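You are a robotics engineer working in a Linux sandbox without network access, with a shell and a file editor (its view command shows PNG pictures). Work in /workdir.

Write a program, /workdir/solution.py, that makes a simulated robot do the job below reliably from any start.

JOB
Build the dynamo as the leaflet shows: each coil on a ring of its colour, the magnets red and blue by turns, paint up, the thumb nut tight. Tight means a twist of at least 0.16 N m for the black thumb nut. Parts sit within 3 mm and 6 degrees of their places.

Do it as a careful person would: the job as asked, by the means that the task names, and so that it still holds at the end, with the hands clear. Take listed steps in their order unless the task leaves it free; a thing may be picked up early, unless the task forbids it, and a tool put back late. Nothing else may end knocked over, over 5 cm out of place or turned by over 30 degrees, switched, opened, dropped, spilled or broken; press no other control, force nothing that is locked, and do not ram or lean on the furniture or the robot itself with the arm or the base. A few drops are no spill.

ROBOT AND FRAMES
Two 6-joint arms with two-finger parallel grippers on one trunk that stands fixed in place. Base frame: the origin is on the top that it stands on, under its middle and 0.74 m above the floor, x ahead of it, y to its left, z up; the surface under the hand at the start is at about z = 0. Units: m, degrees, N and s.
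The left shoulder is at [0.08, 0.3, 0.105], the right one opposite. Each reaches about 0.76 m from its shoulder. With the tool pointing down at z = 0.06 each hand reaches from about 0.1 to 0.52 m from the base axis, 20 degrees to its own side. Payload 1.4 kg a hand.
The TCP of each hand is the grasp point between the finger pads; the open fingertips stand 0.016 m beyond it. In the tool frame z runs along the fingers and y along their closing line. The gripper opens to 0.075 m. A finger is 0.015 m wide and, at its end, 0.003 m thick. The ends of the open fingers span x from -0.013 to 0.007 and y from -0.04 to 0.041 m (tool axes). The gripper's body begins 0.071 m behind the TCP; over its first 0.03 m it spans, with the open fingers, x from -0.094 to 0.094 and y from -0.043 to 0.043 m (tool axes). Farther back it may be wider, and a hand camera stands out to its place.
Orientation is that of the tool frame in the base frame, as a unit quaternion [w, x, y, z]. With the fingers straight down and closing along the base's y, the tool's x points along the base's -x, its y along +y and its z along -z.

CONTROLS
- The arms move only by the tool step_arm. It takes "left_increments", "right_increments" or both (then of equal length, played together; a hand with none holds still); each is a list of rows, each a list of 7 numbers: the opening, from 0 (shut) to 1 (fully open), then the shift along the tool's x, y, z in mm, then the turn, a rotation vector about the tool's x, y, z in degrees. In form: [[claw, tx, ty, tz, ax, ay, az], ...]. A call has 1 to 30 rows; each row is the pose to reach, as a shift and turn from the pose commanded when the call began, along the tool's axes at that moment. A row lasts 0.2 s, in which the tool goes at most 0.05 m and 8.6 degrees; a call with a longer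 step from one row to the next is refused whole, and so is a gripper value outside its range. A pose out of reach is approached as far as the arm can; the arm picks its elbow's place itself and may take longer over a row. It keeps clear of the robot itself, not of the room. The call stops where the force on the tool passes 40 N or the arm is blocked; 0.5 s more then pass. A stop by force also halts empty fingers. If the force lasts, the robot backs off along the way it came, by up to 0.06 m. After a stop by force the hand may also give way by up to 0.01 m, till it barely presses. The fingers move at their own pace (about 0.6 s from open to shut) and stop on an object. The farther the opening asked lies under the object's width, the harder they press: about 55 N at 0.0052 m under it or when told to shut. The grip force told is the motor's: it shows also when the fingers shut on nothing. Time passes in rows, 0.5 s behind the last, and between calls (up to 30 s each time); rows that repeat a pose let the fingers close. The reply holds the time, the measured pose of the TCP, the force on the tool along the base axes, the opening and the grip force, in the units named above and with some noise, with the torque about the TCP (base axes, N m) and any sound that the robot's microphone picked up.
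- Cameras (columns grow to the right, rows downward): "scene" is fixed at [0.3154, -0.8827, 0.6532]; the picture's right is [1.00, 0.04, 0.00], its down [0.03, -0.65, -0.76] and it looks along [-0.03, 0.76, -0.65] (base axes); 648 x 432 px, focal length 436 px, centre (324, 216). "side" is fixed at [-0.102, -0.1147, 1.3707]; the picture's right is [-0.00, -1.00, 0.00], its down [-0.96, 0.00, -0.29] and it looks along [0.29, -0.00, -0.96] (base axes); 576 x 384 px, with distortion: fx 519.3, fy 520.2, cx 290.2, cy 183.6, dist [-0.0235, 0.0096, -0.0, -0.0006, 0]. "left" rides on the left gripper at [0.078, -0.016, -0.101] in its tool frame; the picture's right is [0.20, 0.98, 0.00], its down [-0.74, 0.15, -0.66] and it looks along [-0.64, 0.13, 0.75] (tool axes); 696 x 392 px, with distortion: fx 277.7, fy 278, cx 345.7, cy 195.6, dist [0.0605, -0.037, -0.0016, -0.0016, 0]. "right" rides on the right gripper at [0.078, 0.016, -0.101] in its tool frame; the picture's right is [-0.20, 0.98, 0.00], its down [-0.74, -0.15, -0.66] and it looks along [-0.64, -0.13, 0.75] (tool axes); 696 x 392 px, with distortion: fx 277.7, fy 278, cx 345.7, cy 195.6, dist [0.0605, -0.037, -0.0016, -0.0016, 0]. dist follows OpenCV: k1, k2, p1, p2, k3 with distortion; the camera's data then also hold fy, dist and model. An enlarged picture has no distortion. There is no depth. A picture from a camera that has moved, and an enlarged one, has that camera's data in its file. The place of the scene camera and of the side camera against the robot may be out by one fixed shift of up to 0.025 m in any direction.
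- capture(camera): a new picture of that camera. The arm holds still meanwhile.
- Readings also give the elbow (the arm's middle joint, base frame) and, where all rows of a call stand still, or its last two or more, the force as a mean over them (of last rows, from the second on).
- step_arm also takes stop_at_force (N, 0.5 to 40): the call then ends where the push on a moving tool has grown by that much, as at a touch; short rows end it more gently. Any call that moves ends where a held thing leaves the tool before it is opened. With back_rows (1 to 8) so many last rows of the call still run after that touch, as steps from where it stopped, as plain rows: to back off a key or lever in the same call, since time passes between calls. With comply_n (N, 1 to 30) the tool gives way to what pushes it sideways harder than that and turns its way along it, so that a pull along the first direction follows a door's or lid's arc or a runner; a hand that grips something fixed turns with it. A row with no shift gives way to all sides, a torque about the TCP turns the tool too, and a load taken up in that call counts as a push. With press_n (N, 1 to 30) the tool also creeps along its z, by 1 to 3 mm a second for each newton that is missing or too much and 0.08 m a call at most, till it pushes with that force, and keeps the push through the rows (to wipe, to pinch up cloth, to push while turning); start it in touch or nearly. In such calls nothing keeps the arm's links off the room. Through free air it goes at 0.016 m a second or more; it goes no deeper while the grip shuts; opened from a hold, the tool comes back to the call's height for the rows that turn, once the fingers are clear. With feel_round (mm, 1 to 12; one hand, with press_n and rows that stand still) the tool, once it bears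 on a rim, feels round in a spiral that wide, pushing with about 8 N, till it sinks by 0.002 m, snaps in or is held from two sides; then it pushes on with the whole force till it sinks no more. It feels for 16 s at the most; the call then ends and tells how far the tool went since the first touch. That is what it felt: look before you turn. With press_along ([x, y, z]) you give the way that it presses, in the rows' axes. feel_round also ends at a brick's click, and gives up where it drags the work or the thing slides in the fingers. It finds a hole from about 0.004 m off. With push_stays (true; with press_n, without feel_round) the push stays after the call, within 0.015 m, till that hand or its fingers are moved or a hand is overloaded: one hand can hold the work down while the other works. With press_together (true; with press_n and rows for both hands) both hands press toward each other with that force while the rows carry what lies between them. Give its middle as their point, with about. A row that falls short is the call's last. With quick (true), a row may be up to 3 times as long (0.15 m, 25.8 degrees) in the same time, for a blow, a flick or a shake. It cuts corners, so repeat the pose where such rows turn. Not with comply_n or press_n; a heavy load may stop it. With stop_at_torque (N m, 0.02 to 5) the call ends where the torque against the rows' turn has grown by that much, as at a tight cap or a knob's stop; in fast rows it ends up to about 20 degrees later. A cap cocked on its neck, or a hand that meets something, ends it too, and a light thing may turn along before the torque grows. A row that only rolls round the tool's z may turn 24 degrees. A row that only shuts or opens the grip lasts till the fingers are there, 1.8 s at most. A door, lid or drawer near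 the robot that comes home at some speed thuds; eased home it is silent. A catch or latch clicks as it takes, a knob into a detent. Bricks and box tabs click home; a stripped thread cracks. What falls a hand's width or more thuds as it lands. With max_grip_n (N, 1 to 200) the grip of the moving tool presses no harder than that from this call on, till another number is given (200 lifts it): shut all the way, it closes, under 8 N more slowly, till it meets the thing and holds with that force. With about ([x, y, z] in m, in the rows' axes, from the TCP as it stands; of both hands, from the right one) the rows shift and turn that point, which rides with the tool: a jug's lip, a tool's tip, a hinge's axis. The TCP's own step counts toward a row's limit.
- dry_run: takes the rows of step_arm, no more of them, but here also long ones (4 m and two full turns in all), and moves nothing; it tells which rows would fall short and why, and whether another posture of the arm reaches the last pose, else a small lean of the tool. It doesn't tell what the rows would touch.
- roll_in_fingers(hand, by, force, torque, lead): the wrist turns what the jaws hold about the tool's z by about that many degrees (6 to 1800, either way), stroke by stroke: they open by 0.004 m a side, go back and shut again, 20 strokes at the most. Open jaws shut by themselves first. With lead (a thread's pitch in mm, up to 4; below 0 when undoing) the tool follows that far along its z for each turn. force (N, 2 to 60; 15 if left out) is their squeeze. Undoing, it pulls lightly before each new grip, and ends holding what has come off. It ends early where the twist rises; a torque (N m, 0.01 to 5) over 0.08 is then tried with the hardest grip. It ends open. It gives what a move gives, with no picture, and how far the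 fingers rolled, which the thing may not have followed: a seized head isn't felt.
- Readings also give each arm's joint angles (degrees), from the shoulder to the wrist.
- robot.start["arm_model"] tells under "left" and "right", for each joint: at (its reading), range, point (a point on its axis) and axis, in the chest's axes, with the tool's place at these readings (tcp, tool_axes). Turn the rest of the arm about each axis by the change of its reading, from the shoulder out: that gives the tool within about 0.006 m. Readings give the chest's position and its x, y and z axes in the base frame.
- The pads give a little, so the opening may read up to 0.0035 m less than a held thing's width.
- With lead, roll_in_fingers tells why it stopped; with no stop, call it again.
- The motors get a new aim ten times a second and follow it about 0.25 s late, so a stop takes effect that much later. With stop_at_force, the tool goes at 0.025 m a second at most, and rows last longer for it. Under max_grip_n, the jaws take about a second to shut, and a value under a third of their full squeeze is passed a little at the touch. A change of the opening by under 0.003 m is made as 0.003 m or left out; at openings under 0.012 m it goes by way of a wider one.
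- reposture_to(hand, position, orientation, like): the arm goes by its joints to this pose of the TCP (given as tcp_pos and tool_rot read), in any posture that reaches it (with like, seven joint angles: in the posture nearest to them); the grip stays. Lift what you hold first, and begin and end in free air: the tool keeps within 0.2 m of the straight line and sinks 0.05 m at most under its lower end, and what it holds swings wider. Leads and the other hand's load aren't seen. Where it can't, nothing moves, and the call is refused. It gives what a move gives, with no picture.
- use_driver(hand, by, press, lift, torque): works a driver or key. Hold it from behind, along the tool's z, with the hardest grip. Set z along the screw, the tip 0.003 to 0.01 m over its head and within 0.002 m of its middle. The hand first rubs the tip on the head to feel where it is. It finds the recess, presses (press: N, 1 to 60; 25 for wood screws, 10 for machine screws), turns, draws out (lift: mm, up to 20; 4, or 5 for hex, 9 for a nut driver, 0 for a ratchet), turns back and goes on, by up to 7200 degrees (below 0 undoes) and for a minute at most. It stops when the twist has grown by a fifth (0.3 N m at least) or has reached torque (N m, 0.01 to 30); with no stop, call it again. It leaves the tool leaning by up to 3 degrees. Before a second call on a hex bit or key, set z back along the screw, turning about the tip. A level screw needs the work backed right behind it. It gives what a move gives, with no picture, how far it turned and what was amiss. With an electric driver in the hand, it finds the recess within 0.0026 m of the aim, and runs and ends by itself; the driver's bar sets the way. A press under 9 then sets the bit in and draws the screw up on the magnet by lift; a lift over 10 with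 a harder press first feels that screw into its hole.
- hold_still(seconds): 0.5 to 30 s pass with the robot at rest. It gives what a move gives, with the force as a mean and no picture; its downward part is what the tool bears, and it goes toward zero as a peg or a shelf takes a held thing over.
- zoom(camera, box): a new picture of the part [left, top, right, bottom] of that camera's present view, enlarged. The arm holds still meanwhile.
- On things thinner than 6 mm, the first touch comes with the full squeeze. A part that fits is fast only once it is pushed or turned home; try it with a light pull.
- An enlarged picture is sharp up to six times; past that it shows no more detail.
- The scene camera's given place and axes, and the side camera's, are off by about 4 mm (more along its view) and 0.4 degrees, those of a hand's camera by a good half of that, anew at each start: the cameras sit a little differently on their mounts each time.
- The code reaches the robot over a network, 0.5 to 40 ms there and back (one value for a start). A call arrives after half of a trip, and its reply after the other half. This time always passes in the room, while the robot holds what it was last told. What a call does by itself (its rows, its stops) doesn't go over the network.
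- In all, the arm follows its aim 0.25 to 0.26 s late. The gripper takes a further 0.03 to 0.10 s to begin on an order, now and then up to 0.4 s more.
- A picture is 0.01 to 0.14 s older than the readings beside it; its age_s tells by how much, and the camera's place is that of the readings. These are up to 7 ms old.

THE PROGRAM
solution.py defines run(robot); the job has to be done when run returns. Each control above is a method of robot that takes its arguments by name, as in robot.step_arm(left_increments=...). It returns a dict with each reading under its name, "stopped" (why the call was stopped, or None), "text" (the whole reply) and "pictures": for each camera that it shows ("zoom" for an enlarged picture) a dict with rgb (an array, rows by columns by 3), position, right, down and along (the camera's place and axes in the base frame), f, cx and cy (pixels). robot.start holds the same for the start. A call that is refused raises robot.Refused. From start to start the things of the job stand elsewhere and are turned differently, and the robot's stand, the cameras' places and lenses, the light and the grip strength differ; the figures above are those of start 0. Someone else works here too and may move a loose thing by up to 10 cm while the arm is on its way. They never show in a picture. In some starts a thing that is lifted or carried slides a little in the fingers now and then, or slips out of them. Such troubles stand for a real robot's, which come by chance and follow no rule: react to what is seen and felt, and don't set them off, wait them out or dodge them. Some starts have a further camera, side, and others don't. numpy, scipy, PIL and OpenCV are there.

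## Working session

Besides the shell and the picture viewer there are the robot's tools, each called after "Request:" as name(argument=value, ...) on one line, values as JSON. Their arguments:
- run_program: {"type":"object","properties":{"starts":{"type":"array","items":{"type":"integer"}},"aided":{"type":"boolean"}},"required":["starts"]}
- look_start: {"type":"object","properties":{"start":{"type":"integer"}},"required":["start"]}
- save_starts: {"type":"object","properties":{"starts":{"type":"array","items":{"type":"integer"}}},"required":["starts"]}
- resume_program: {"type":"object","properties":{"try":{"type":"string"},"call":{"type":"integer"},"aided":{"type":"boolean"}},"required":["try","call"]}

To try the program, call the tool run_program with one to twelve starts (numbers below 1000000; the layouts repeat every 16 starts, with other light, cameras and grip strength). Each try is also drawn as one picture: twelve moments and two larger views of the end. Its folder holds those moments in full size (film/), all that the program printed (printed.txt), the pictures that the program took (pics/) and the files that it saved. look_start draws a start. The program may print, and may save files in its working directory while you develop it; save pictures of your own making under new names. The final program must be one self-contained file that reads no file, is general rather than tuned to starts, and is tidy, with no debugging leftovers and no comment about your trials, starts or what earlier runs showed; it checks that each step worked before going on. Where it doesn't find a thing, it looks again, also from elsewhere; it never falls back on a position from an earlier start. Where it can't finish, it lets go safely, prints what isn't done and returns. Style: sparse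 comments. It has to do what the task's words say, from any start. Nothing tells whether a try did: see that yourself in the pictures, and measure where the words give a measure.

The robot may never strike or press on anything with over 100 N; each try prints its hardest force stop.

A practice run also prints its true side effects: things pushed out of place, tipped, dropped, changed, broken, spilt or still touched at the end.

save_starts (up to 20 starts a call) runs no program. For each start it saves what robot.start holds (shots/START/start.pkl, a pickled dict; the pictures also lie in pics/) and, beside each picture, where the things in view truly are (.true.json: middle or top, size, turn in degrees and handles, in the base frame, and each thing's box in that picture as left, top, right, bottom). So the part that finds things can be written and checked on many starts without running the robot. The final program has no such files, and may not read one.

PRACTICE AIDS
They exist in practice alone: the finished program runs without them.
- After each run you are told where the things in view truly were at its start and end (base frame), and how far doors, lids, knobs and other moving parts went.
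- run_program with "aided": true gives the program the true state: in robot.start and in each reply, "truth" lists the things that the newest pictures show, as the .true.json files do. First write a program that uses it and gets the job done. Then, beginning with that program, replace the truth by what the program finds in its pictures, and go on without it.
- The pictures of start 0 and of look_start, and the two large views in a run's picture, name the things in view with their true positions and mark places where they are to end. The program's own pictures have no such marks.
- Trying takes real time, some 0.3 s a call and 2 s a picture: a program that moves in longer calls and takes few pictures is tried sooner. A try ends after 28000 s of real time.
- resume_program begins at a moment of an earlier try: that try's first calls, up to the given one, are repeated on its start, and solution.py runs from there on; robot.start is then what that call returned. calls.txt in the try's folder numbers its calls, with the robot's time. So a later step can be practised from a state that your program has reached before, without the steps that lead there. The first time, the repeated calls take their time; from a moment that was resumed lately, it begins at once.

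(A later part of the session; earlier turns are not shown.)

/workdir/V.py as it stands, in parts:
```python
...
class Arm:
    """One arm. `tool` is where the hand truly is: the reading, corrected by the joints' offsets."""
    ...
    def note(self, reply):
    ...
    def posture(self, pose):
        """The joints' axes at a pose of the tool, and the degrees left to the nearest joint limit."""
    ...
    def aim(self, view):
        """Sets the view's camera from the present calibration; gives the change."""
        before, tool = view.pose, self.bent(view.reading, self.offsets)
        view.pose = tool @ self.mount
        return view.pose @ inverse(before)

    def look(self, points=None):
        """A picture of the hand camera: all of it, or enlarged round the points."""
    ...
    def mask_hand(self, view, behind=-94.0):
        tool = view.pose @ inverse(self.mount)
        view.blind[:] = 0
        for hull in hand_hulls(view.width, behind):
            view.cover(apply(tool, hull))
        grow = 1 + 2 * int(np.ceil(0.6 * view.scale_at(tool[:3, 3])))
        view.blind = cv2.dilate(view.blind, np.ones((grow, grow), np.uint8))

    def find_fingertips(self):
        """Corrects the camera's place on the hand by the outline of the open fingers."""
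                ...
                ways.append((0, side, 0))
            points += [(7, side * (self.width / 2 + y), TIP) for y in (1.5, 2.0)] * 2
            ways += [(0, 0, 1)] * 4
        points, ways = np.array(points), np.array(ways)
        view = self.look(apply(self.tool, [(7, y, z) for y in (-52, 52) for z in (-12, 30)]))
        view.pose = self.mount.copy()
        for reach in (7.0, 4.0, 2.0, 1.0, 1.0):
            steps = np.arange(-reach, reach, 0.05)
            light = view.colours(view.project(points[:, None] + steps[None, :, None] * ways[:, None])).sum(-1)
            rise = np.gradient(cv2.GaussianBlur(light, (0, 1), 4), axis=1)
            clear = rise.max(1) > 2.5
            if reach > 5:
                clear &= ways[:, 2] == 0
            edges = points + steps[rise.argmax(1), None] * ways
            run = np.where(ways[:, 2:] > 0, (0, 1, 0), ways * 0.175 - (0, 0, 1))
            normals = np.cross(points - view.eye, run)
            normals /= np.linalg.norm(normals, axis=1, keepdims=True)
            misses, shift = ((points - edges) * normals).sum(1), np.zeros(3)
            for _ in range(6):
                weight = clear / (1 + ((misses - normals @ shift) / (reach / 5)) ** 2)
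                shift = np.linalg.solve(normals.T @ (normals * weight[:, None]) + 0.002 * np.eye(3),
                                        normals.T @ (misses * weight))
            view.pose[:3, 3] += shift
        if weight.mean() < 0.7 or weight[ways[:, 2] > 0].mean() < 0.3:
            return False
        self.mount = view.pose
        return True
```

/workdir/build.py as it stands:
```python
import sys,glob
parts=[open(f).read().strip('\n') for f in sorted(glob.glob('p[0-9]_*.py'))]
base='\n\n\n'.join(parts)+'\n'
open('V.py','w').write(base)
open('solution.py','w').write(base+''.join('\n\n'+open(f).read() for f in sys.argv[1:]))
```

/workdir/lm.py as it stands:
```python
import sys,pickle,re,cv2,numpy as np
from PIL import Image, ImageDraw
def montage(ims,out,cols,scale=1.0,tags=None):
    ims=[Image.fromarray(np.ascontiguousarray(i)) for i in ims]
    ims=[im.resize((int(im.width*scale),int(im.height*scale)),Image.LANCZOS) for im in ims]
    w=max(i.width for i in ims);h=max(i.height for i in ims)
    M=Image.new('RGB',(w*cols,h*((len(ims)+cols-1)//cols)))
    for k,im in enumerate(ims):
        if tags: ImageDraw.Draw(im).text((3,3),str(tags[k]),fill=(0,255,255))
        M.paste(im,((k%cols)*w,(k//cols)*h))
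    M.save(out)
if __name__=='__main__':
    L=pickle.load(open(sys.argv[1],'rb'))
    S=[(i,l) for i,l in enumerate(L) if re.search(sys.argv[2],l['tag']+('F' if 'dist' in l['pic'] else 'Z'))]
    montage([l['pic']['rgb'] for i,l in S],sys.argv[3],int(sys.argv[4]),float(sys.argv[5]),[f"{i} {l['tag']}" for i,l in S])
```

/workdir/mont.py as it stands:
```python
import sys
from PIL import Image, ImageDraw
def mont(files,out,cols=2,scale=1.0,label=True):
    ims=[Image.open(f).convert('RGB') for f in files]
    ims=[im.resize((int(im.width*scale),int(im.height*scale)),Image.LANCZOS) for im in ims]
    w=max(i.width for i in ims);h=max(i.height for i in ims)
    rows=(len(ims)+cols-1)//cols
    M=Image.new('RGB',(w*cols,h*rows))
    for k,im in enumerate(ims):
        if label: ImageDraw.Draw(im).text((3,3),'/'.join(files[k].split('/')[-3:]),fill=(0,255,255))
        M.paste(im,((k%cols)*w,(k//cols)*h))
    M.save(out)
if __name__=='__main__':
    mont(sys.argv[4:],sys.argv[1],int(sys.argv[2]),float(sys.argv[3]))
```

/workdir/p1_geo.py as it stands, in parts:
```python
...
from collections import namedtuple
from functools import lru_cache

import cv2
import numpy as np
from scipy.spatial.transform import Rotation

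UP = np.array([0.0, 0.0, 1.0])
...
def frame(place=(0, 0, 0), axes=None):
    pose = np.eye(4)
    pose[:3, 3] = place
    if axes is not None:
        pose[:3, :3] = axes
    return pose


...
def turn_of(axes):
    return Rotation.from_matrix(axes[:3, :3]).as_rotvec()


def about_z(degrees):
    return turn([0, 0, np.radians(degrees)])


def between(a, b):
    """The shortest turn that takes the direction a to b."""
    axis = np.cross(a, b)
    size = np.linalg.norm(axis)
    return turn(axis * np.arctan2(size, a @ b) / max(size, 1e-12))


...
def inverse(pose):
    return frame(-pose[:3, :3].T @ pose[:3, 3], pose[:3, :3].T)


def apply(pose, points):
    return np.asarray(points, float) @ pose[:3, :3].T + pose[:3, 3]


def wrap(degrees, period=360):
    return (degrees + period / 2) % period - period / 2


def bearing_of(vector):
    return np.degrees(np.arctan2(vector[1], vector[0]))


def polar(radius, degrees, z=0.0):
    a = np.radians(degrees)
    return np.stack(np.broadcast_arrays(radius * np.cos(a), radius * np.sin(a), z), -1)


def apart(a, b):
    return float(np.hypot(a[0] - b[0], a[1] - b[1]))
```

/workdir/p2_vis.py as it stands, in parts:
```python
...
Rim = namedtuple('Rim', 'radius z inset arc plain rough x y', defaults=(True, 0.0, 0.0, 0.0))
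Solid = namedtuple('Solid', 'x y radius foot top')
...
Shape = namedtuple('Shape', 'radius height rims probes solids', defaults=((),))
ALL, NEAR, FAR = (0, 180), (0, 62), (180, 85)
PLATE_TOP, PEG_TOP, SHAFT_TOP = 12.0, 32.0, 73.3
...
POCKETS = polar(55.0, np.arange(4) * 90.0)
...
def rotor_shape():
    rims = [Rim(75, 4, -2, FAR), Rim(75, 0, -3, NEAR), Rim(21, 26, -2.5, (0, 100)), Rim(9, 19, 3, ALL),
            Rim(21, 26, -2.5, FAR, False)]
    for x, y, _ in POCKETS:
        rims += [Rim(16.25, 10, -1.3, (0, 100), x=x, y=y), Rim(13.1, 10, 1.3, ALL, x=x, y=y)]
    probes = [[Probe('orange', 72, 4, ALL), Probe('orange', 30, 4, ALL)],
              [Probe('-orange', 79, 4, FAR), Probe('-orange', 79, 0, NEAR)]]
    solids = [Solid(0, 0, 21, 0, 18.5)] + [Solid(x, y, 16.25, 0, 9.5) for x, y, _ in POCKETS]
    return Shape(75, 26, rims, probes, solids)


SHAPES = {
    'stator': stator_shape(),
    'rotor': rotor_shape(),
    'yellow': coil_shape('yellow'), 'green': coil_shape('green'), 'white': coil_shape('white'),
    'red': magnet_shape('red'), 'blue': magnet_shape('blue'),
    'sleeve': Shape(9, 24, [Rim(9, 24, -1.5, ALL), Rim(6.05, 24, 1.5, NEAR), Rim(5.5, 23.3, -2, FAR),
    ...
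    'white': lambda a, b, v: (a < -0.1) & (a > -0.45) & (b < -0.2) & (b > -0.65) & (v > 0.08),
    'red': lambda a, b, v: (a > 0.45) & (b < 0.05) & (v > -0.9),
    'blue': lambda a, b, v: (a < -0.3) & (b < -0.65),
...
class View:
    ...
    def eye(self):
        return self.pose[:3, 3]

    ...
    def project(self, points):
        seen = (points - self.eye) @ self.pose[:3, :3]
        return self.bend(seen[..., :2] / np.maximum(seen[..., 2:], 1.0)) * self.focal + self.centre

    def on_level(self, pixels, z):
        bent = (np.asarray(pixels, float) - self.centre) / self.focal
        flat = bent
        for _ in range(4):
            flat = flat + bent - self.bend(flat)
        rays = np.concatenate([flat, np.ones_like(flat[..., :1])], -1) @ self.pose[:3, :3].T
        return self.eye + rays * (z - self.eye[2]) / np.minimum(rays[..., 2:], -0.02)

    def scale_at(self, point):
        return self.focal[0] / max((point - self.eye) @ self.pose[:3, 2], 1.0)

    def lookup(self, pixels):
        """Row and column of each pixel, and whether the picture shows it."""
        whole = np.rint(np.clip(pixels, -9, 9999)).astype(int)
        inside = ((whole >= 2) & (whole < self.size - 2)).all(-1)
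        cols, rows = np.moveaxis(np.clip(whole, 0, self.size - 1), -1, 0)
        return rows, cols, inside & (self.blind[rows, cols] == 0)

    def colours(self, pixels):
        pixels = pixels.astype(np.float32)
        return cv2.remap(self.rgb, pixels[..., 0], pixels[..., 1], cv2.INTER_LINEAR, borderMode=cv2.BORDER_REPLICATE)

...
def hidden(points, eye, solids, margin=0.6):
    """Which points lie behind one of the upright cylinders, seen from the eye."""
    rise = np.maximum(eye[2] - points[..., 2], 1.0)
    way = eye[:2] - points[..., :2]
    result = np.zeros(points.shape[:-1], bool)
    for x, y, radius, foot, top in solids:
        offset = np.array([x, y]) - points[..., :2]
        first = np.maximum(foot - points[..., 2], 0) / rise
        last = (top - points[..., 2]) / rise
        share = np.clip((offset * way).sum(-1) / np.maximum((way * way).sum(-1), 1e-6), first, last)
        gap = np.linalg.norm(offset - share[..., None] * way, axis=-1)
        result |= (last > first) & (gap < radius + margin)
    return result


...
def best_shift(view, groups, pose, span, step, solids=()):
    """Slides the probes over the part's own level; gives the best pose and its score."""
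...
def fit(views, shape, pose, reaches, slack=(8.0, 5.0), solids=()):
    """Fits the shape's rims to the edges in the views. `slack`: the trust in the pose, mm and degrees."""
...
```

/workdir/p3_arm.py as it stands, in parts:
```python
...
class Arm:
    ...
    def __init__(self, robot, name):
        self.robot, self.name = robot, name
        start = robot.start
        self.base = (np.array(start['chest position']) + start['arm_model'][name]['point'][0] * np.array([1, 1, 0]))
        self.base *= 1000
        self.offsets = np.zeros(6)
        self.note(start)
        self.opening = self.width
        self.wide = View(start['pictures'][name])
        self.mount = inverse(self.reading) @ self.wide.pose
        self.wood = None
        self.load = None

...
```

```bash
cd /workdir && sed -i 's/self.opening = self.width$/self.opening = FULL_WIDTH/' p3_arm.py && cut -c1-700 runs/006_start1/log.txt; grep -h tips runs/006_start{0,4,7}/log.txt; python3 mont.py v/a.png 3 0.75 runs/006_start1/pics/0*[1-9]_{right,left}.png runs/006_start1/pics/0[1-9]0_{right,left}.png 2>&1 | tail -1; ls runs/006_start1/pics | tr '\n' ' '
```

```text
[1]     step r 10 [   1.     99.99 -169.18  -10.32    0.21    0.38  -55.34]  -> [ 299.2 -466.3  139.2] F [ 2.4 -1.3  1.5] w 75.0 t 2.6  right joints allow a turn about the tool's z of: [210.0, -30.0]
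[1] miss [ 0.17  1.52 -0.8  -0.4  -0.    0.  ] 9.0
[3] tips True [ 1.86  3.65 -2.85]
[4]     step r 7 [   1.   -143.97   40.96   -1.24    0.16   -0.17  -30.23]  -> [ 346.8 -325.9  140.3] F [-1.5  0.1 -1.4] w 75.0 t 5.0  right joints allow a turn about the tool's z of: [210.0, -30.0]
[4] miss [-0.2  -1.92  0.3   0.42  0.01 -0.  ] 9.0
[6] tips True [ 0.01  0.03 -0.02]
[7]     step r 6 [   1.   -146.13   36.38    1.3    -0.17    0.38  -29.78]  -> [ 322.  -175.9  140.5] F [2.  1.3 1.6] w 75.0 t 7.2  right joints allow a turn about the tool's z of: [210.0, -30.0]
[7] miss [ 0.3  -0.09  0.5  -0.14 -0.   -0.  ] 8.92
[9] tips True [-0.02 -0.02  0.01]
[10]     step r 6 [   1.   -143.59   38.35    0.22   -0.03   -0.11  -29.84]  -> [225.7 -62.9 139.6] F [ 0.2 -0.3  0.9] w 75.0 t 9.3  right joints allow a turn about the tool's z of: [210.0, -30.0]
[10] miss [ 0.01 -0.84 -0.4  -0.18 -0.    0.  ] 8.99
[12] tips True [0. 0. 0.]
[13] dry (55, 100, 30, 0, 0, 0) 27.96 {'stopped': None, 'text': "right hand would fall short: row 1 (row 1: the arm would meet the robot's body; short by 0.056 m and 22.0 degrees; no clear posture reaches the last pose from here)", 'right hand would fall short': "row 1 (row 1: the arm would meet the robot's body; short by 0.056 m and 22.0 degrees; no clear posture reaches the last pose from here)", 'pictures': {}}
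[14] dry (55, 100, 30, 100, 0, 0) 20.6 {'stopped': None, 'text': "right hand would fall short: row 1 (row 1: the arm would meet the robot's body; short by 0.048 m and 2.0 degrees; no clear posture reaches the last pose from here)", 'right hand would fall short': "row 1 (row 1: the arm would meet the robot's body; short by 0.048 m and 2.0 degrees; no clear posture reaches the last pose from here)", 'pictures': {}}
[15] dry (55, 140, 30, 0, 0, 0) 32.26 {'stopped': None, 'text': "right hand would fall short: row 1 (row 1: the arm would meet the robot's body; short by 0.024 m and 11.0 degrees; no clear posture reaches the last pose from here; it does with the tool turned by [-15.0, -3.0, 0.0] degrees about the base axes)", 'right hand would fall short': "row 1 (row 1: the arm would meet the robot's body; short by 0.024 m and 11.0 degrees; no clear posture reaches the last pose from here; it does with the tool turned by [-15.0, -3.0, 0.0] degrees about the base axes)", 'pictures': {}}
[16] dry (100, 260, 30, 0, 0, 0) 33.62 {'stopped': None, 'text': "right hand would fall short: row 1 (row 1: the arm would meet the robot's body; short by 0.105 m and 20.0 degrees; no clear posture reaches the last pose from here)", 'right hand would fall short': "row 1 (row 1: the arm would meet the robot's body; short by 0.105 m and 20.0 degrees; no clear posture reaches the last pose from here)", 'pictures': {}}
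[17] dry (100, 300, 30, 0, 0, 0) 31.28 {'stopped': None, 'text': "right hand would fall short: row 1 (row 1: the arm would meet the robot's body; short by 0.106 m and 19.0 degrees; no clear posture reaches the last pose from here)", 'right hand would fall short': "row 1 (row 1: the arm would meet the robot's body; short by 0.106 m and 19.0 degrees; no clear posture reaches the last pose from here)", 'pictures': {}}
[18] dry (0, 500, 30, 0, 0, 0) -21.2 {'stopped': None, 'text': 'right hand would fall short: row 1 (row 1: joint 4 at its end (1 is at the shoulder); short by 0.058 m and 20.0 degrees; no clear posture reaches the last pose from here; it does with the tool turned by [11.0, -11.0, 0.0] degrees about the base axes)', 'right hand would fall short': 'row 1 (row 1: joint 4 at its end (1 is at the shoulder); short by 0.058 m and 20.0 degrees; no clear posture reaches the last pose from here; it does with the tool turned by [11.0, -11.0, 0.0] degrees about the base axes)', 'pictures': {}}
[19]     step r 22 [  1.   205.27 145.17   0.3   -0.15  -0.15 144.83]  -> [ 312.2 -298.6  138.8] F [2.8 0.1 1.7] w 75.0 t 14.9  right joints allow a turn about the tool's z of: [120.0, -120.0]
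[19] miss [ 0.27  2.3  -1.2   0.19 -0.01  0.  ] 8.98
[20]     step l 11 [   1.    194.01 -247.13   -5.74   -0.28   -0.31  -29.66]  -> [202.6  47.3 138.6] F [ 1.9 -2.6  1.6] w 75.0 t 17.6  left joints allow a turn about the tool's z of: [210.0, -30.0]
[20] miss [-0.57  0.38 -1.4   0.47 -0.    0.  ] 9.14
[22] tips True [ 0.83 -3.1   4.04]
[23]     step l 7 [   1.   -147.8    39.46   -1.51    0.16   -0.04  -30.09]  -> [314.  156.3 141.7] F [1.4 0.1 0.1] w 75.0 t 19.9  left joints allow a turn about the tool's z of: [210.0, -30.0]
[23] miss [ 0.48  2.02  1.7  -0.32  0.   -0.  ] 8.76
[25] tips True [ 0.01  0.01 -0.03]
[26]     step l 11 [   1.   -122.77   75.17    1.72   -0.12    0.24   60.16]  -> [310.8 300.8 139.6] F [ 2.5 -0.5  1.3] w 75.0 t 23.0  left joints allow a turn about the tool's z of: [120.0, -120.0]
[26] miss [ 0.14  0.9  -0.4   0.21  0.    0.01] 8.72
[3] tips True [ 1.67  2.24 -4.03]
[6] tips True [ 0.1   0.07 -0.1 ]
[9] tips True [-0.06 -0.06  0.05]
[12] tips True [-0.01 -0.02  0.06]
[22] tips True [-0.76  0.98  1.09]
[25] tips True [-0.01  0.    0.05]
[3] tips True [ 1.5   2.87 -2.94]
[6] tips True [-0.01 -0.    0.04]
[9] tips True [ 0.03 -0.02 -0.01]
[12] tips True [ 0.11 -0.04 -0.15]
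[22] tips False [0. 0. 0.]
[25] tips False [0. 0. 0.]
[3] tips True [-4.62  0.17  2.65]
[6] tips True [ 0.06  0.01 -0.01]
[9] tips True [-0.01  0.02 -0.02]
[12] tips True [-0.04 -0.05  0.11]
[22] tips True [-0.54 -1.86  1.95]
[25] tips True [ 0.   -0.02  0.03]
FileNotFoundError: [Errno 2] No such file or directory: 'runs/006_start1/pics/0[1-9]0_right.png'
000_left.json 000_left.png 000_right.json 000_right.png 000_scene.json 000_scene.png 000_side.json 000_side.png 002_right.json 002_right.png 003_zoom.json 003_zoom.png 006_right.json 006_right.png 007_zoom.json 007_zoom.png 009_right.json 009_right.png 010_zoom.json 010_zoom.png 012_right.json 012_right.png 013_zoom.json 013_zoom.png 023_left.json 023_left.png 024_zoom.json 024_zoom.png 027_left.json 027_left.png 028_zoom.json 028_zoom.png 
```

```bash
cd /workdir && python3 mont.py v/a.png 3 0.75 runs/006_start1/pics/{002,006,009,012}_right.png runs/006_start1/pics/{023,027}_left.png runs/006_start4/pics/{002,006,009,012}_right.png runs/006_start4/pics/{023,027}_left.png runs/006_start4/pics/{024,028}_zoom.png
```

```text
Traceback (most recent call last):
  File "/workdir/mont.py", line 14, in <module>
    mont(sys.argv[4:],sys.argv[1],int(sys.argv[2]),float(sys.argv[3]))
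    ~~~~^^^^^^^^^^^^^^^^^^^^^^^^^^^^^^^^^^^^^^^^^^^^^^^^^^^^^^^^^^^^^^
  File "/workdir/mont.py", line 4, in mont
    ims=[Image.open(f).convert('RGB') for f in files]
         ~~~~~~~~~~^^^
FileNotFoundError: [Errno 2] No such file or directory: 'runs/006_start4/pics/006_right.png'
```

View /workdir/v/a.png

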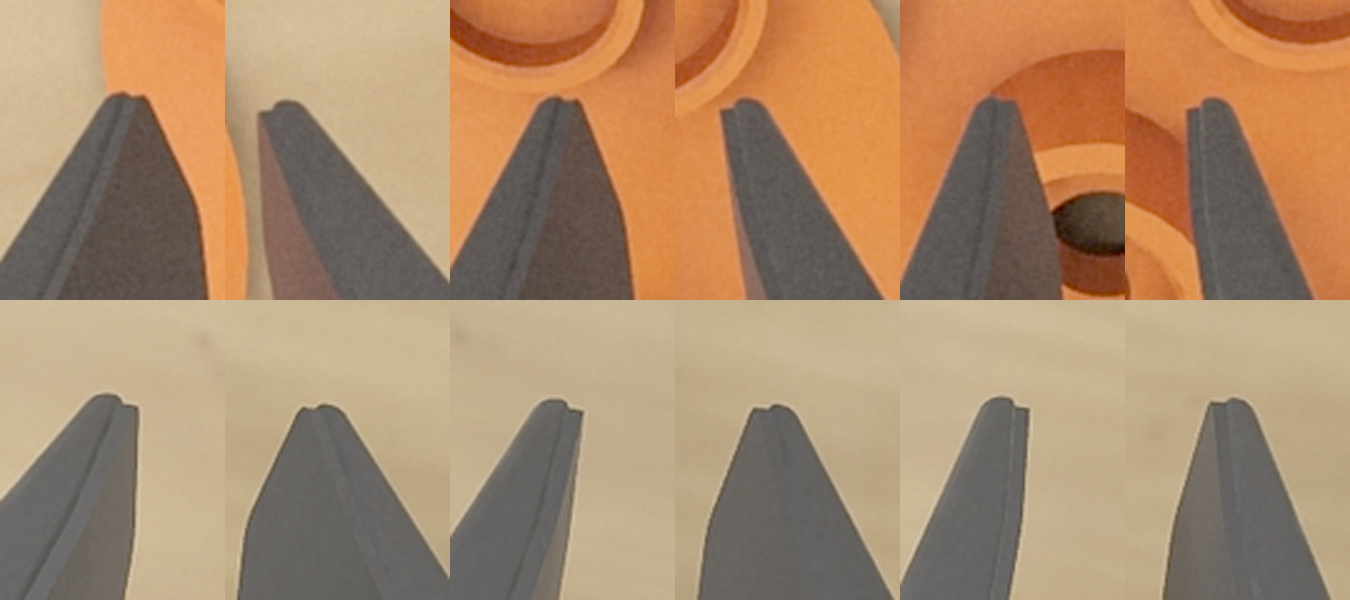

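```bash
cd /workdir && cat > rec.py <<'E'
import pickle,cv2,sys,numpy as np
from lm import montage
def load(d):
    start,rec=pickle.load(open(f'runs/{d}/rec.pkl','rb')); return start,rec
def pic(r):
    p=dict(list(r['pictures'].values())[0]); p['rgb']=cv2.imdecode(p['rgb'],1); return p
class Done(BaseException): pass
class Replay:
    replay=True
    class Refused(Exception): pass
    def __init__(s,d,upto=None): s.start,s.rec=load(d); s.i=0; s.upto=upto
    def __getattr__(s,name):
        def call(**kw):
            if s.i>=len(s.rec) or s.i==s.upto: raise Done('end')
            n,k,r=s.rec[s.i]
            if n!=name: raise Done(f'diverged at {s.i+1}: {name} vs {n}')
            s.i+=1
            if isinstance(r,str): raise s.Refused(r)
            r=dict(r); r['pictures']={c:{**p,'rgb':cv2.imdecode(p['rgb'],1)} for c,p in r.get('pictures',{}).items()}
            return r
        return call
if __name__=='__main__':
    # rec.py out cols scale run:1,2,3 run:capture ...
    ims=[];tags=[]
    for a in sys.argv[4:]:
        d,sel=a.split(':'); st,rec=load(d)
        if sel in('capture','zoom'): idx=[i+1 for i,x in enumerate(rec) if x[0]==sel]
        else:
            idx=[]
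            for t in sel.split(','):
                if '-' in t: lo,hi=map(int,t.split('-')); idx+=[i for i in range(lo,min(hi,len(rec))+1) if rec[i-1][0] in('capture','zoom')]
                else: idx.append(int(t))
        for i in idx: ims.append((255*(pic(rec[i-1][2])['rgb']/255)**.8).astype(np.uint8)); tags.append(f'{d} {i}')
    montage(ims,sys.argv[1],int(sys.argv[2]),float(sys.argv[3]),tags)
E
python3 rec.py v/a.png 3 0.75 006_start1:capture 006_start4:capture 006_start4:22,25
```

```text
(no output)
```

View /workdir/v/a.png

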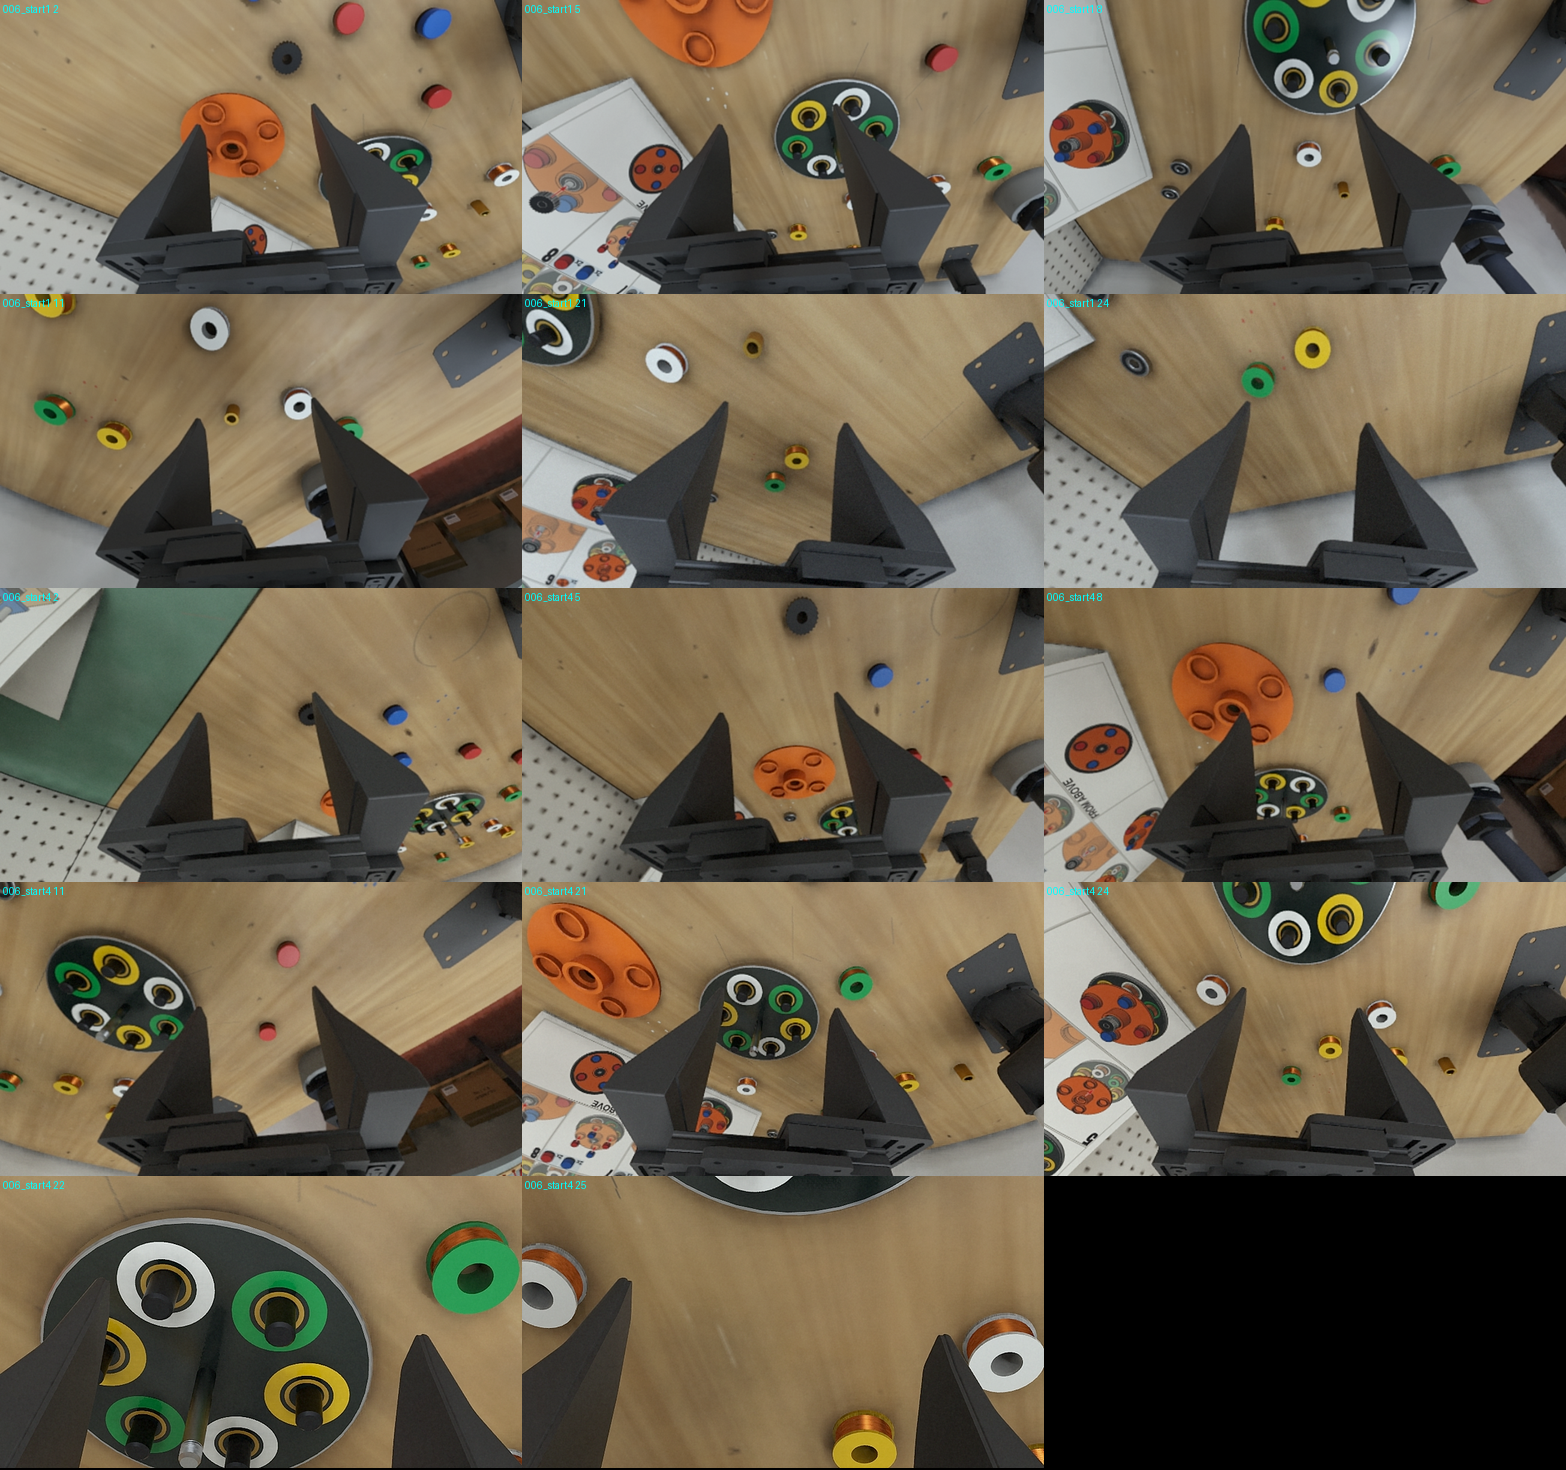

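```bash
cd /workdir && python3 - <<'E'
s=open('p3_arm.py').read()
s=s.replace('''            light = view.colours(view.project(points[:, None] + steps[None, :, None] * ways[:, None])).sum(-1)
            rise = np.gradient(cv2.GaussianBlur(light, (0, 1), 4), axis=1)
            clear = rise.max(1) > 2.5
''','''            light = view.colours(view.project(points[:, None] + steps[None, :, None] * ways[:, None])).sum(-1)
            light = cv2.GaussianBlur(light, (0, 1), 4)
            rise = np.gradient(light, axis=1)
            rise *= np.roll(light, 10, axis=1) < 1.3 * np.median(light[:, 0]) + 20
            clear = rise.max(1) > 2.5
''')
open('p3_arm.py','w').write(s)
E
cat > p4_bench.py <<'E'
STOCK = {'yellow': 2, 'green': 2, 'white': 2, 'sleeve': 1, 'bearing': 2, 'rotor': 1, 'red': 2, 'blue': 2, 'nut': 1}
COILS = ('yellow', 'green', 'white')
SEED_TONES = {'sleeve': 'brass', 'bearing': 'dark', 'nut': 'dark', 'rotor': 'orange'}
MAP_X, MAP_Y = np.arange(340.0, 800, 8), np.arange(-720.0, 720, 8)
LEAFLET_SLOPE = 1.4


class Part:
    """A thing on the table, or one that rides `on` a hand or on another part."""

    def __init__(self, kind, pose, doubt=0.0):
        self.kind, self.shape, self.doubt = kind, SHAPES[kind], doubt
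        self.local, self.on = pose, None

    @property
    def pose(self):
        return self.local if self.on is None else self.on.pose @ self.local

    @property
    def place(self):
        return self.pose[:3, 3]

    def put(self, pose, on=None):
        self.local, self.on = pose if on is None else inverse(on.pose) @ pose, on

    def solids(self, seen_from=np.eye(4)):
        """The part as upright cylinders, in the frame `seen_from`."""
        pose = inverse(seen_from) @ self.pose
        result = []
        for x, y, radius, foot, top in [(0, 0, self.shape.radius, 0, self.shape.height), *self.shape.solids]:
            x, y, z = apply(pose, (x, y, 0))
            result.append(Solid(x, y, radius, z + foot, z + top))
        return result

    def outline(self, margin=0.0):
        angles = np.arange(0, 360, 15)
        rings = [polar(self.shape.radius + margin, angles, z) for z in (0, self.shape.height)]
        return apply(self.pose, np.vstack(rings))


def level(pose, z=None):
    """The same place and heading, but upright."""
    place = pose[:3, 3] if z is None else (*pose[:2, 3], z)
    return frame(place, about_z(bearing_of(pose[:3, 0])))


def patches(view, tone, z, smallest, largest):
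    """The middles of the patches of a tone whose radius on the level z lies between the limits."""
    mask = (view.mask(tone) & (view.blind == 0)).astype(np.uint8)
    middles = []
    for contour in cv2.findContours(mask, cv2.RETR_LIST, cv2.CHAIN_APPROX_NONE)[0]:
        if len(contour) > 12 and cv2.contourArea(contour, True) < 0:
            hull = view.on_level(cv2.convexHull(contour)[:, 0], z)
            (x, y), radius = cv2.minEnclosingCircle(hull[:, :2].astype(np.float32))
            if smallest < radius < largest and apart((x, y), view.eye) < 2.0 * (view.eye[2] - z):
                middles.append(np.array([x, y, z]))
    return middles


def spot_stator(view):
    """Finds the stator from pairs of opposite rings, even with a camera that is degrees out."""
    shape = SHAPES['stator']
    rings = [ring for colour in COILS for ring in patches(view, colour, PLATE_TOP, 13, 30)]
    guesses = []
    for a, b in combinations(rings, 2):
        scale = apart(a, b) / 108
        if 0.8 < scale < 1.25:
            middle = view.eye + ((a + b) / 2 - view.eye) / scale - PLATE_TOP * UP
            guesses.append(best_shift(view, shape.probes, frame(middle, about_z(bearing_of(a - b))), 3, 1.5))
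    guesses = sorted(guesses, key=lambda guess: -guess[1])[:3]
    fits = [fit([view], shape, pose, (6, 4, 2.5, 1.5, 0.6, 0.5), (10, 5)) for pose, score in guesses if score > 0.2]
    fits = [found for found in fits if found.quality > 0.75 and found.count > 80]
    return max(fits, key=lambda found: found.quality) if fits else None


def spot_rotor(view, near):
    """The rotor's pose from a rough middle: tries each heading of its pockets."""
    shape = SHAPES['rotor']
    pose, score = best_shift(view, shape.probes, frame(near), 15, 1.5)
    pose = fit([view], shape._replace(rims=shape.rims[:2]), pose, (6, 4, 2), (8, 0.5)).pose
    headings = [pose @ frame(axes=about_z(yaw)) for yaw in range(0, 90, 6)]
    pose = max(headings, key=lambda pose: fit([view], shape, pose, (2.5, 1.2), (3, 2)).quality)
    return fit([view], shape, pose, (3, 2, 1.2, 0.6, 0.5), (4, 2)), score


def spot_parts(view, kind, z=0.0):
    """All upright parts of a kind that the view shows on the level z."""
    shape = SHAPES[kind]
    size = shape.radius
    top = 4 if kind == 'rotor' else shape.height
    found = []
    for middle in patches(view, SEED_TONES.get(kind, kind), z + top, 0.55 * size, 1.3 * size + 12):
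        near = middle - top * UP
        if kind == 'rotor':
            fitted, score = spot_rotor(view, near)
        else:
            pose, score = best_shift(view, shape.probes, frame(near), 13.5, 1.5)
            if score < 0.3:
                continue
            fitted = fit([view], shape, pose, (2.5, 1.5, 0.6), (3, 0.5))
        if score > 0.3 and fitted.quality > 0.5 and fitted.count > 12:
            place = view.on_level(view.project(fitted.pose[:3, 3] + top * UP), z + top) - top * UP
            doubt = 1 / (view.scale_at(place) * score * fitted.quality)
            found.append(Part(kind, frame(place, level(fitted.pose)[:3, :3]), doubt))
    return found


def on_wood(view, part):
    """Whether bare table shows round the part, as it does not round a printed one."""
    ring = polar(part.shape.radius + 9, np.arange(0, 360, 10)) + part.place
    rows, cols, shown = view.lookup(view.project(ring[~hidden(ring, view.eye, part.solids(), 2)]))
    return shown.sum() > 5 and view.mask('wood')[rows, cols][shown].mean() > 0.5


class Calibration:
    """A Kalman filter over the joint offsets of both arms and the stator's x, y and heading."""

    def __init__(self, arms):
        self.arms = arms
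        self.stator = None
        self.spread = np.diag(np.append(np.radians([1.5, 1.5, 1.5, 3, 3, 3] * 2), [500, 500, 2]) ** 2)

    def stator_pose(self):
        return frame((*self.stator[:2], 0), about_z(np.degrees(self.stator[2])))

    def release_stator(self, mm, degrees):
        self.spread[12:, 12:] += np.diag([mm, mm, np.radians(degrees)]) ** 2

    def update(self, arm, view, pose, noise):
        """Takes in a sighting of the stator (six noises) or of a part's height (one); gives its new pose."""
        own = slice(6 * self.arms.index(arm), 6 * self.arms.index(arm) + 6)
        self.spread[own, own] += np.eye(6) * np.radians(0.06) ** 2
        if self.stator is None:
            self.stator = np.array([*pose[:2, 3], np.radians(wrap(bearing_of(pose[:3, 0]), 60))])
        used = slice(0, 6) if len(noise) == 6 else slice(2, 3)
        before = state = np.concatenate([each.offsets for each in self.arms] + [self.stator])
        for _ in range(3):
            points, axes, _ = arm.posture(view.pose @ inverse(arm.mount))
            tilt = turn_of(between(UP, pose[:3, 2]))
            heading = wrap(bearing_of(pose[:3, 0]) - np.degrees(self.stator[2]), 60)
            miss = np.array([*(pose[:2, 3] - self.stator[:2]), pose[2, 3], *tilt[:2], np.radians(heading)])[used]
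            slope = np.zeros((6, 15))
            slope[:, own] = np.hstack([np.cross(axes, pose[:3, 3] - points), axes]).T
            slope[[0, 1, 5], [12, 13, 14]] = -1
            slope = slope[used]
            gain = self.spread @ slope.T @ np.linalg.inv(slope @ self.spread @ slope.T + np.diag(noise) ** 2)
            state = before - gain @ (miss - slope @ (state - before))
            self.arms[0].offsets, self.arms[1].offsets, self.stator = state[:6], state[6:12], state[12:]
            pose = arm.aim(view) @ pose
        self.spread -= gain @ slope @ self.spread
        return pose


class Bench:
    """What is known to stand on the table, and how much room it leaves."""

    def __init__(self, arms):
        self.arms = arms
        self.parts = []
        self.stator = None
        self.front = np.full(len(MAP_Y), 2000.0)

    def loose(self, *kinds):
        return [part for part in self.parts if part.on is None and part.kind in (kinds or STOCK)]

    def missing(self):
        return [kind for kind, count in STOCK.items() if sum(part.kind == kind for part in self.parts) < count]

    def take_in(self, views):
        """Adds the loose parts that the views show, and moves those that are seen elsewhere."""
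        seen = []
        for view in views:
            seen += [part for kind in STOCK for part in spot_parts(view, kind)
                     if on_wood(view, part) and self.in_work_area(part.place)]
        kept = []
        for part in sorted(seen, key=lambda part: part.doubt):
            if all(apart(part.place, other.place) > part.shape.radius + other.shape.radius for other in kept):
                kept.append(part)
        for kind, count in STOCK.items():
            fresh = [part for part in kept if part.kind == kind]
            stale = self.loose(kind)
            for old in list(stale):
                same = [part for part in fresh if apart(part.place, old.place) < old.shape.radius + 15]
                if same:
                    old.put(same[0].pose)
                    fresh.remove(same[0])
                    stale.remove(old)
            for old in stale:
                if any(self.bare(view, old.place) for view in views):
                    self.parts.remove(old)
            self.parts += fresh[:count - sum(part.kind == kind for part in self.parts)]

    def in_work_area(self, place):
        return (-30 < place[0] < np.interp(place[1], MAP_Y, self.front) + 5 and -680 < place[1] < 640
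                and apart(place, self.stator.place) > 90)

    @staticmethod
    def bare(view, place):
        rows, cols, shown = view.lookup(view.project(polar(9, np.arange(0, 360, 30), 5) + place))
        return shown.all() and view.mask('wood')[rows, cols].all() and view.mask('-brass')[rows, cols].all()

    def map_leaflet(self, views):
        """Finds how far ahead the table is free of big things, for each y."""
        cells = np.stack([*np.meshgrid(MAP_X, MAP_Y), np.zeros((len(MAP_Y), len(MAP_X)))], -1)
        free, paper = np.zeros((2, *cells.shape[:2]), np.uint8)
        for view in views:
            rows, cols, shown = view.lookup(view.project(cells))
            shown &= np.linalg.norm(cells - view.eye, axis=-1) < 2.2 * view.eye[2]
            free |= cv2.morphologyEx((shown & view.mask('wood')[rows, cols]).astype(np.uint8), cv2.MORPH_OPEN,
                                     np.ones((3, 3)))
            paper |= shown & view.mask('paper')[rows, cols]
        paper[np.linalg.norm(cells - self.stator.place, axis=-1) < 90] = 0
        paper = cv2.morphologyEx(paper & (1 - free), cv2.MORPH_CLOSE, np.ones((3, 3)))
        paper = cv2.morphologyEx(paper, cv2.MORPH_OPEN, np.ones((11, 2)))
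        front = np.where(paper.any(1), MAP_X[paper.argmax(1)] - 4, 2000.0)
        self.front = minimum_filter1d(front, 7)

    def posts(self, arm, without=()):
        """Everything in the arm's way as upright cylinders: x, y, radius, foot, top."""
        posts = [(0, 0, 52, 0, 60), (0, 0, 32, 0, 900), (*arm.base[:2], 50, 0, 200)]
        for other in self.arms:
            if other is not arm:
                wrist = apply(other.tool, (-43, 0, -100))
                posts += [(*(other.base + (wrist - other.base) * share)[:2], 55, 0, 500) for share in (0, 0.3, 0.6)]
                posts += [(*apply(other.tool, (x, 0, -80))[:2], 65, 0, 500) for x in (-50, 0, 50)]
        for part in self.parts + [self.stator] * (self.stator is not None):
            if part not in without and not isinstance(part.on, Arm):
                posts += part.solids()
        return np.array(posts, float)

    def headroom(self, points, margin, posts):
        """How far the points could sink before they come within `margin` of something below."""
        near = np.hypot(points[:, :1] - posts[:, 0], points[:, 1:2] - posts[:, 1]) < posts[:, 2] + margin
        behind = points[:, 0] + margin + 6 - np.interp(points[:, 1], MAP_Y, self.front)
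        ground = np.maximum((near * posts[:, 4]).max(1), np.clip(behind * LEAFLET_SLOPE, 0, 290))
        return (points[:, 2] - ground).min()
E
python3 - <<'E'
s=open('/workdir/p1_geo.py').read()
s=s.replace('from functools import lru_cache\n','from functools import lru_cache\nfrom itertools import combinations\n').replace('from scipy.spatial','from scipy.ndimage import minimum_filter1d\nfrom scipy.spatial')
open('/workdir/p1_geo.py','w').write(s)
s=open('/workdir/p2_vis.py').read()
s=s.replace("""    'red': lambda""","""    'paper': lambda a, b, v: (a < -0.08) & (a > -0.45) & (b < -0.2) & (b > -0.65) & (v > -0.5),
    'red': lambda""")
s=s.replace("solids = [Solid(0, 0, 21, 0, 18.5)] + [Solid(x, y, 16.25, 0, 9.5) for x, y, _ in POCKETS]\n    return Shape(75, 26,","solids = [Solid(0, 0, 21, 0, 26)] + [Solid(x, y, 16.25, 0, 10) for x, y, _ in POCKETS]\n    return Shape(75, 4,")
s=s.replace("Rim(21, 26, -2.5, (0, 100)), Rim(9, 19, 3, ALL),","Rim(21, 26, -2.5, (0, 100)), Rim(15.6, 26, 2.5, ALL),")
s=s.replace("result |= (last > first) & (gap < radius + margin)","result |= (last > first + 1e-3) & (gap < radius + margin)")
open('/workdir/p2_vis.py','w').write(s)
E
sed -i 's/    top = 4 if kind == .rotor. else shape.height/    top = shape.height/; s/    @property\n    def tool/XX/' p4_bench.py
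cat > truth.py <<'E'
import json,glob,numpy as np
K={'yellow coil':'yellow','green coil':'green','white coil':'white','brass shaft sleeve':'sleeve','rotor bearing':'bearing','magnet rotor':'rotor','red rotor magnet':'red','blue rotor magnet':'blue','black thumb nut':'nut','stator plate':'stator','dynamo leaflet':'leaflet'}
def truth(s):
    T=set()
    for f in glob.glob(f'shots/{s%16}/pics/*.true.json'):
        for t in json.load(open(f))['things']: T.add((K[t['name']],t['centre'][0]*1000,t['centre'][1]*1000))
    return sorted(T)
E
cat > t_survey.py <<'E'
from V import *
import V,rec,sys,time
from truth import truth
from lm import montage
np.set_printoptions(precision=1,suppress=True,linewidth=200)
ims=[]
for d in sys.argv[1:]:
    R=rec.Replay(d); arms=[Arm(R,'right'),Arm(R,'left')]; cal=Calibration(arms); views=[]; t0=time.time()
    while R.i<len(R.rec):
        n,k,r=R.rec[R.i]
        if n=='step_arm':
            R.i+=1
            for a in arms: a.note(r)
        elif n=='capture':
            a=arms[k['camera']=='left']; v=a.look(); views.append((a,v))
        elif n=='zoom':
            a=arms[k['camera']=='left']; m=a.mount.copy(); ok=a.find_fingertips()
            if not ok or np.abs(a.mount-m).max()>.2: print('tips',a.name,ok,a.mount[:3,3]-m[:3,3])
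        else: R.i+=1
    for a,v in views:
        a.aim(v); a.mask_hand(v); f=spot_stator(v)
        if f: p=cal.update(a,v,f.pose,[.7,.7,.7,.005,.005,.005]); print('  stator',a.name,round(f.quality,2),f.count,f.pose[:3,3],np.degrees(turn_of(f.pose)),'->',p[:3,3])
    print('  offsets',np.degrees(arms[0].offsets),np.degrees(arms[1].offsets),cal.stator[:2])
    for a,v in views: a.aim(v)
    B=Bench(arms); B.stator=Part('stator',cal.stator_pose()); vs=[v for a,v in views]; t1=time.time(); B.map_leaflet(vs); B.take_in(vs)
    T=truth(int(d.split('start')[1])); out=[]
    for p in B.parts:
        e=min(apart(p.place,t[1:]) for t in T if t[0]==p.kind); out.append(f'{p.kind} {e:.0f} ({p.doubt:.1f})')
    print(d,f'{t1-t0:.1f}s {time.time()-t1:.1f}s','missing',B.missing(),', '.join(out)); print('   front',B.front[::8].astype(int),[t for t in T if t[0]=='leaflet'])
E
python3 build.py && python3 t_survey.py 006_start{0,1,4,7}
```

```text
tips right True [ 1.7  2.2 -4. ]
tips left True [-0.8  1.   1.1]
  stator right 0.99 186 [ 302.7 -107.5   -0.4] [ 0.9 -0.  61.1] -> [ 304.6 -111.7   -0. ]
  stator left 1.0 130 [ 294.2 -114.2   -1.8] [ -0.   -0.6 116.3] -> [ 305.3 -112.3   -0. ]
  offsets [-0.1 -0.1 -0.   0.2  0.8  1.7] [ 0.7  0.1 -0.2 -0.1  0.5 -2.3] [ 305.4 -112.3]
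006_start0 0.6s 2.4s missing ['red'] yellow 4 (0.9), yellow 6 (1.2), green 3 (0.7), green 3 (1.1), white 2 (0.9), white 4 (0.9), sleeve 2 (0.7), bearing 2 (0.9), bearing 5 (1.1), rotor 6 (1.0), red 3 (1.1), blue 5 (0.9), blue 7 (1.5), nut 7 (0.8)
   front [2000 2000 2000 2000 2000 2000  528  528  528  528  528  536  536  536 2000 2000 2000 2000 2000 2000 2000 2000 2000] []
tips right True [ 1.9  3.7 -2.8]
tips left True [ 0.8 -3.1  4. ]
  stator right 1.0 131 [ 301.8 -202.     1.4] [ 2.4 -1.4 60.8] -> [ 300.5 -216.1   -0. ]
  stator right 0.97 191 [ 305.5 -214.8    0.3] [   0.1    0.5 -179.3] -> [ 303.5 -214.7    0.2]
  offsets [ 0.   0.1 -0.4  0.7  2.7  1.9] [0. 0. 0. 0. 0. 0.] [ 303.4 -214.7]
006_start1 0.6s 2.6s missing ['blue'] yellow 7 (0.8), yellow 4 (0.8), green 9 (1.0), green 2 (1.2), white 132 (0.8), white 1 (1.0), sleeve 10 (0.9), bearing 9 (1.5), bearing 17 (1.5), rotor 8 (0.8), red 4 (0.9), red 7 (1.2), blue 5 (0.8), nut 8 (0.9)
   front [2000 2000 2000 2000 2000  616  528  528  536  536  536  544  544 2000  696  696  696 2000  336  336  336 2000 2000] [('leaflet', 619.0, -154.0)]
tips right True [ 1.5  2.9 -2.9]
tips left False [0. 0. 0.]
tips left False [0. 0. 0.]
  stator right 0.92 172 [294.9 108.2   5.8] [ 1.8 -1.2 62.3] -> [293.7  95.7  -0. ]
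  stator left 1.0 152 [309.2  99.5  -6.6] [ 1.9  2.  -2.4] -> [314.6  85.2   0. ]
  offsets [-1.8  0.6 -0.4  1.6  0.8  3. ] [-1.2 -0.7 -0.4 -1.6 -0.3 -1. ] [314.5  85.1]
006_start4 0.6s 2.7s missing ['yellow', 'red'] yellow 14 (1.2), green 6 (0.7), green 18 (1.4), white 12 (1.0), white 11 (1.1), sleeve 107 (3.8), bearing 15 (1.1), bearing 300 (5.1), rotor 12 (1.1), red 4 (1.2), blue 12 (1.2), blue 16 (1.3), nut 12 (0.8)
   front [2000 2000 2000 2000 2000 2000  720  720  728  544  544  544  544  536  536  536  704 2000 2000 2000 2000 2000 2000] []
tips right True [-4.6  0.2  2.7]
tips left True [-0.5 -1.9  2. ]
  stator right 0.97 137 [246.5 -73.1  -2.4] [  1.6   4.2 123.1] -> [264.6 -57.9   0. ]
  stator right 0.99 172 [269.3 -48.4   2.1] [ 1.4 -0.7 63.1] -> [266.9 -57.6   0.9]
  stator left 1.0 145 [257.1 -66.    2.9] [ -0.8   1.3 122.2] -> [259.6 -52.8  -0. ]
  offsets [ 1.5 -0.3  0.2 -2.8 -0.1  3.6] [ 1.5 -0.1  0.1  1.  -0.9  2.6] [259.6 -52.7]
006_start7 0.6s 3.9s missing ['sleeve'] yellow 8 (0.9), yellow 10 (1.0), green 7 (0.8), green 10 (1.2), white 11 (1.0), white 13 (1.0), bearing 9 (0.7), bearing 13 (1.1), rotor 11 (1.0), red 6 (0.9), red 9 (1.0), blue 12 (1.2), blue 10 (1.4), nut 13 (1.1)
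   front [2000 2000  680  680  680  680  680  680  680  488  488  480  480  480  480  560  688 2000 2000 2000 2000 2000 2000] []
```

```bash
cd /workdir && cat > t_tip.py <<'E'
from V import *
import V,rec,sys,inspect
np.set_printoptions(precision=2,suppress=True,linewidth=200)
src=inspect.getsource(Arm.find_fingertips).replace("            view.pose[:3, 3] += shift","            view.pose[:3, 3] += shift; print(reach,shift,steps[rise.argmax(1)],rise.max(1).round(0))")
import textwrap; exec(textwrap.dedent(src),V.__dict__)
R=rec.Replay('006_start4'); a=Arm(R,'left'); a.note(R.rec[22][2]); R.i=24; print(V.find_fingertips(a))
E
python3 t_tip.py
```

```text
7.0 [0.55 2.07 0.01] [-6.55 -0.95 -0.95 -0.95  5.6   4.6   3.4   2.3   1.8   1.45 -3.3  -3.4  -3.3  -3.4   4.95  2.8   0.9  -0.75 -1.8  -3.15 -4.15 -4.15 -4.15 -4.15 -4.05 -2.8  -4.05 -2.8 ] [ 0. 17. 16. 13. 14. 21. 23. 32. 33. 36. 18. 18. 18. 18. 14. 12. 14. 19. 33. 36. 47. 49. 49. 48.  2.  2.  2.  2.]
4.0 [0.11 0.52 2.59] [-2.85 -2.65 -2.65 -2.65  1.15  2.35  1.1   0.35 -0.1  -0.3  -4.   -4.   -4.   -4.   -1.65  0.9   2.8   1.55  0.15 -1.   -1.5  -1.55 -1.5  -1.55 -2.55 -3.   -2.55 -3.  ] [16. 16. 13. 11. 11. 23. 23. 35. 35. 34. -0. -0. -0. -0. 15. 10. 17. 20. 30. 42. 46. 46. 48. 44. 18. 10. 18. 10.]
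2.0 [-0.16  0.44 -0.04] [-1.5  -1.5   1.5   0.75  1.7   0.75  0.2  -0.2  -0.25  0.55 -2.   -2.   -2.   -2.    1.55  0.7   1.7   0.8  -0.3  -0.45 -0.4  -0.4  -0.45 -0.45  0.35  0.25  0.35  0.25] [-0. -0.  9. 11. 12. 29. 35. 36. 37. 32.  0. -0.  0. -0.  9.  8.  8. 30. 42. 48. 48. 48. 27. 14. 22. 18. 22. 18.]
1.0 [ 0.19  0.01 -0.31] [-1.   -0.5  -1.    0.3   0.05  0.3  -0.3  -0.5  -1.   -0.2  -1.   -1.   -1.   -1.   -0.3  -0.4   0.45  0.3   0.1  -0.2  -0.2  -0.2  -0.15 -0.2  -0.05  0.05 -0.05  0.05] [-0. -0. -0. 11. 10. 26. 33. 18.  0. 32.  0. -0.  0. -0.  7.  4.  7.  4. 40. 47. 46. 46. 46. 13. 24. 18. 24. 18.]
1.0 [ 0.01 -0.03  0.04] [-1.   -0.5  -1.    0.35  0.1   0.4  -0.2  -0.5  -1.   -0.2  -1.   -1.   -1.   -1.   -0.1  -0.25  0.6   0.45  0.3   0.    0.   -0.05  0.   -0.05 -0.15  0.05 -0.15  0.05] [-0. -0. -0. 11. 10. 26. 33. 25.  0. 32.  0. -0.  0. -0.  7.  4.  7.  4. 40. 47. 46. 47. 47. 13. 22. 21. 22. 21.]
False
```

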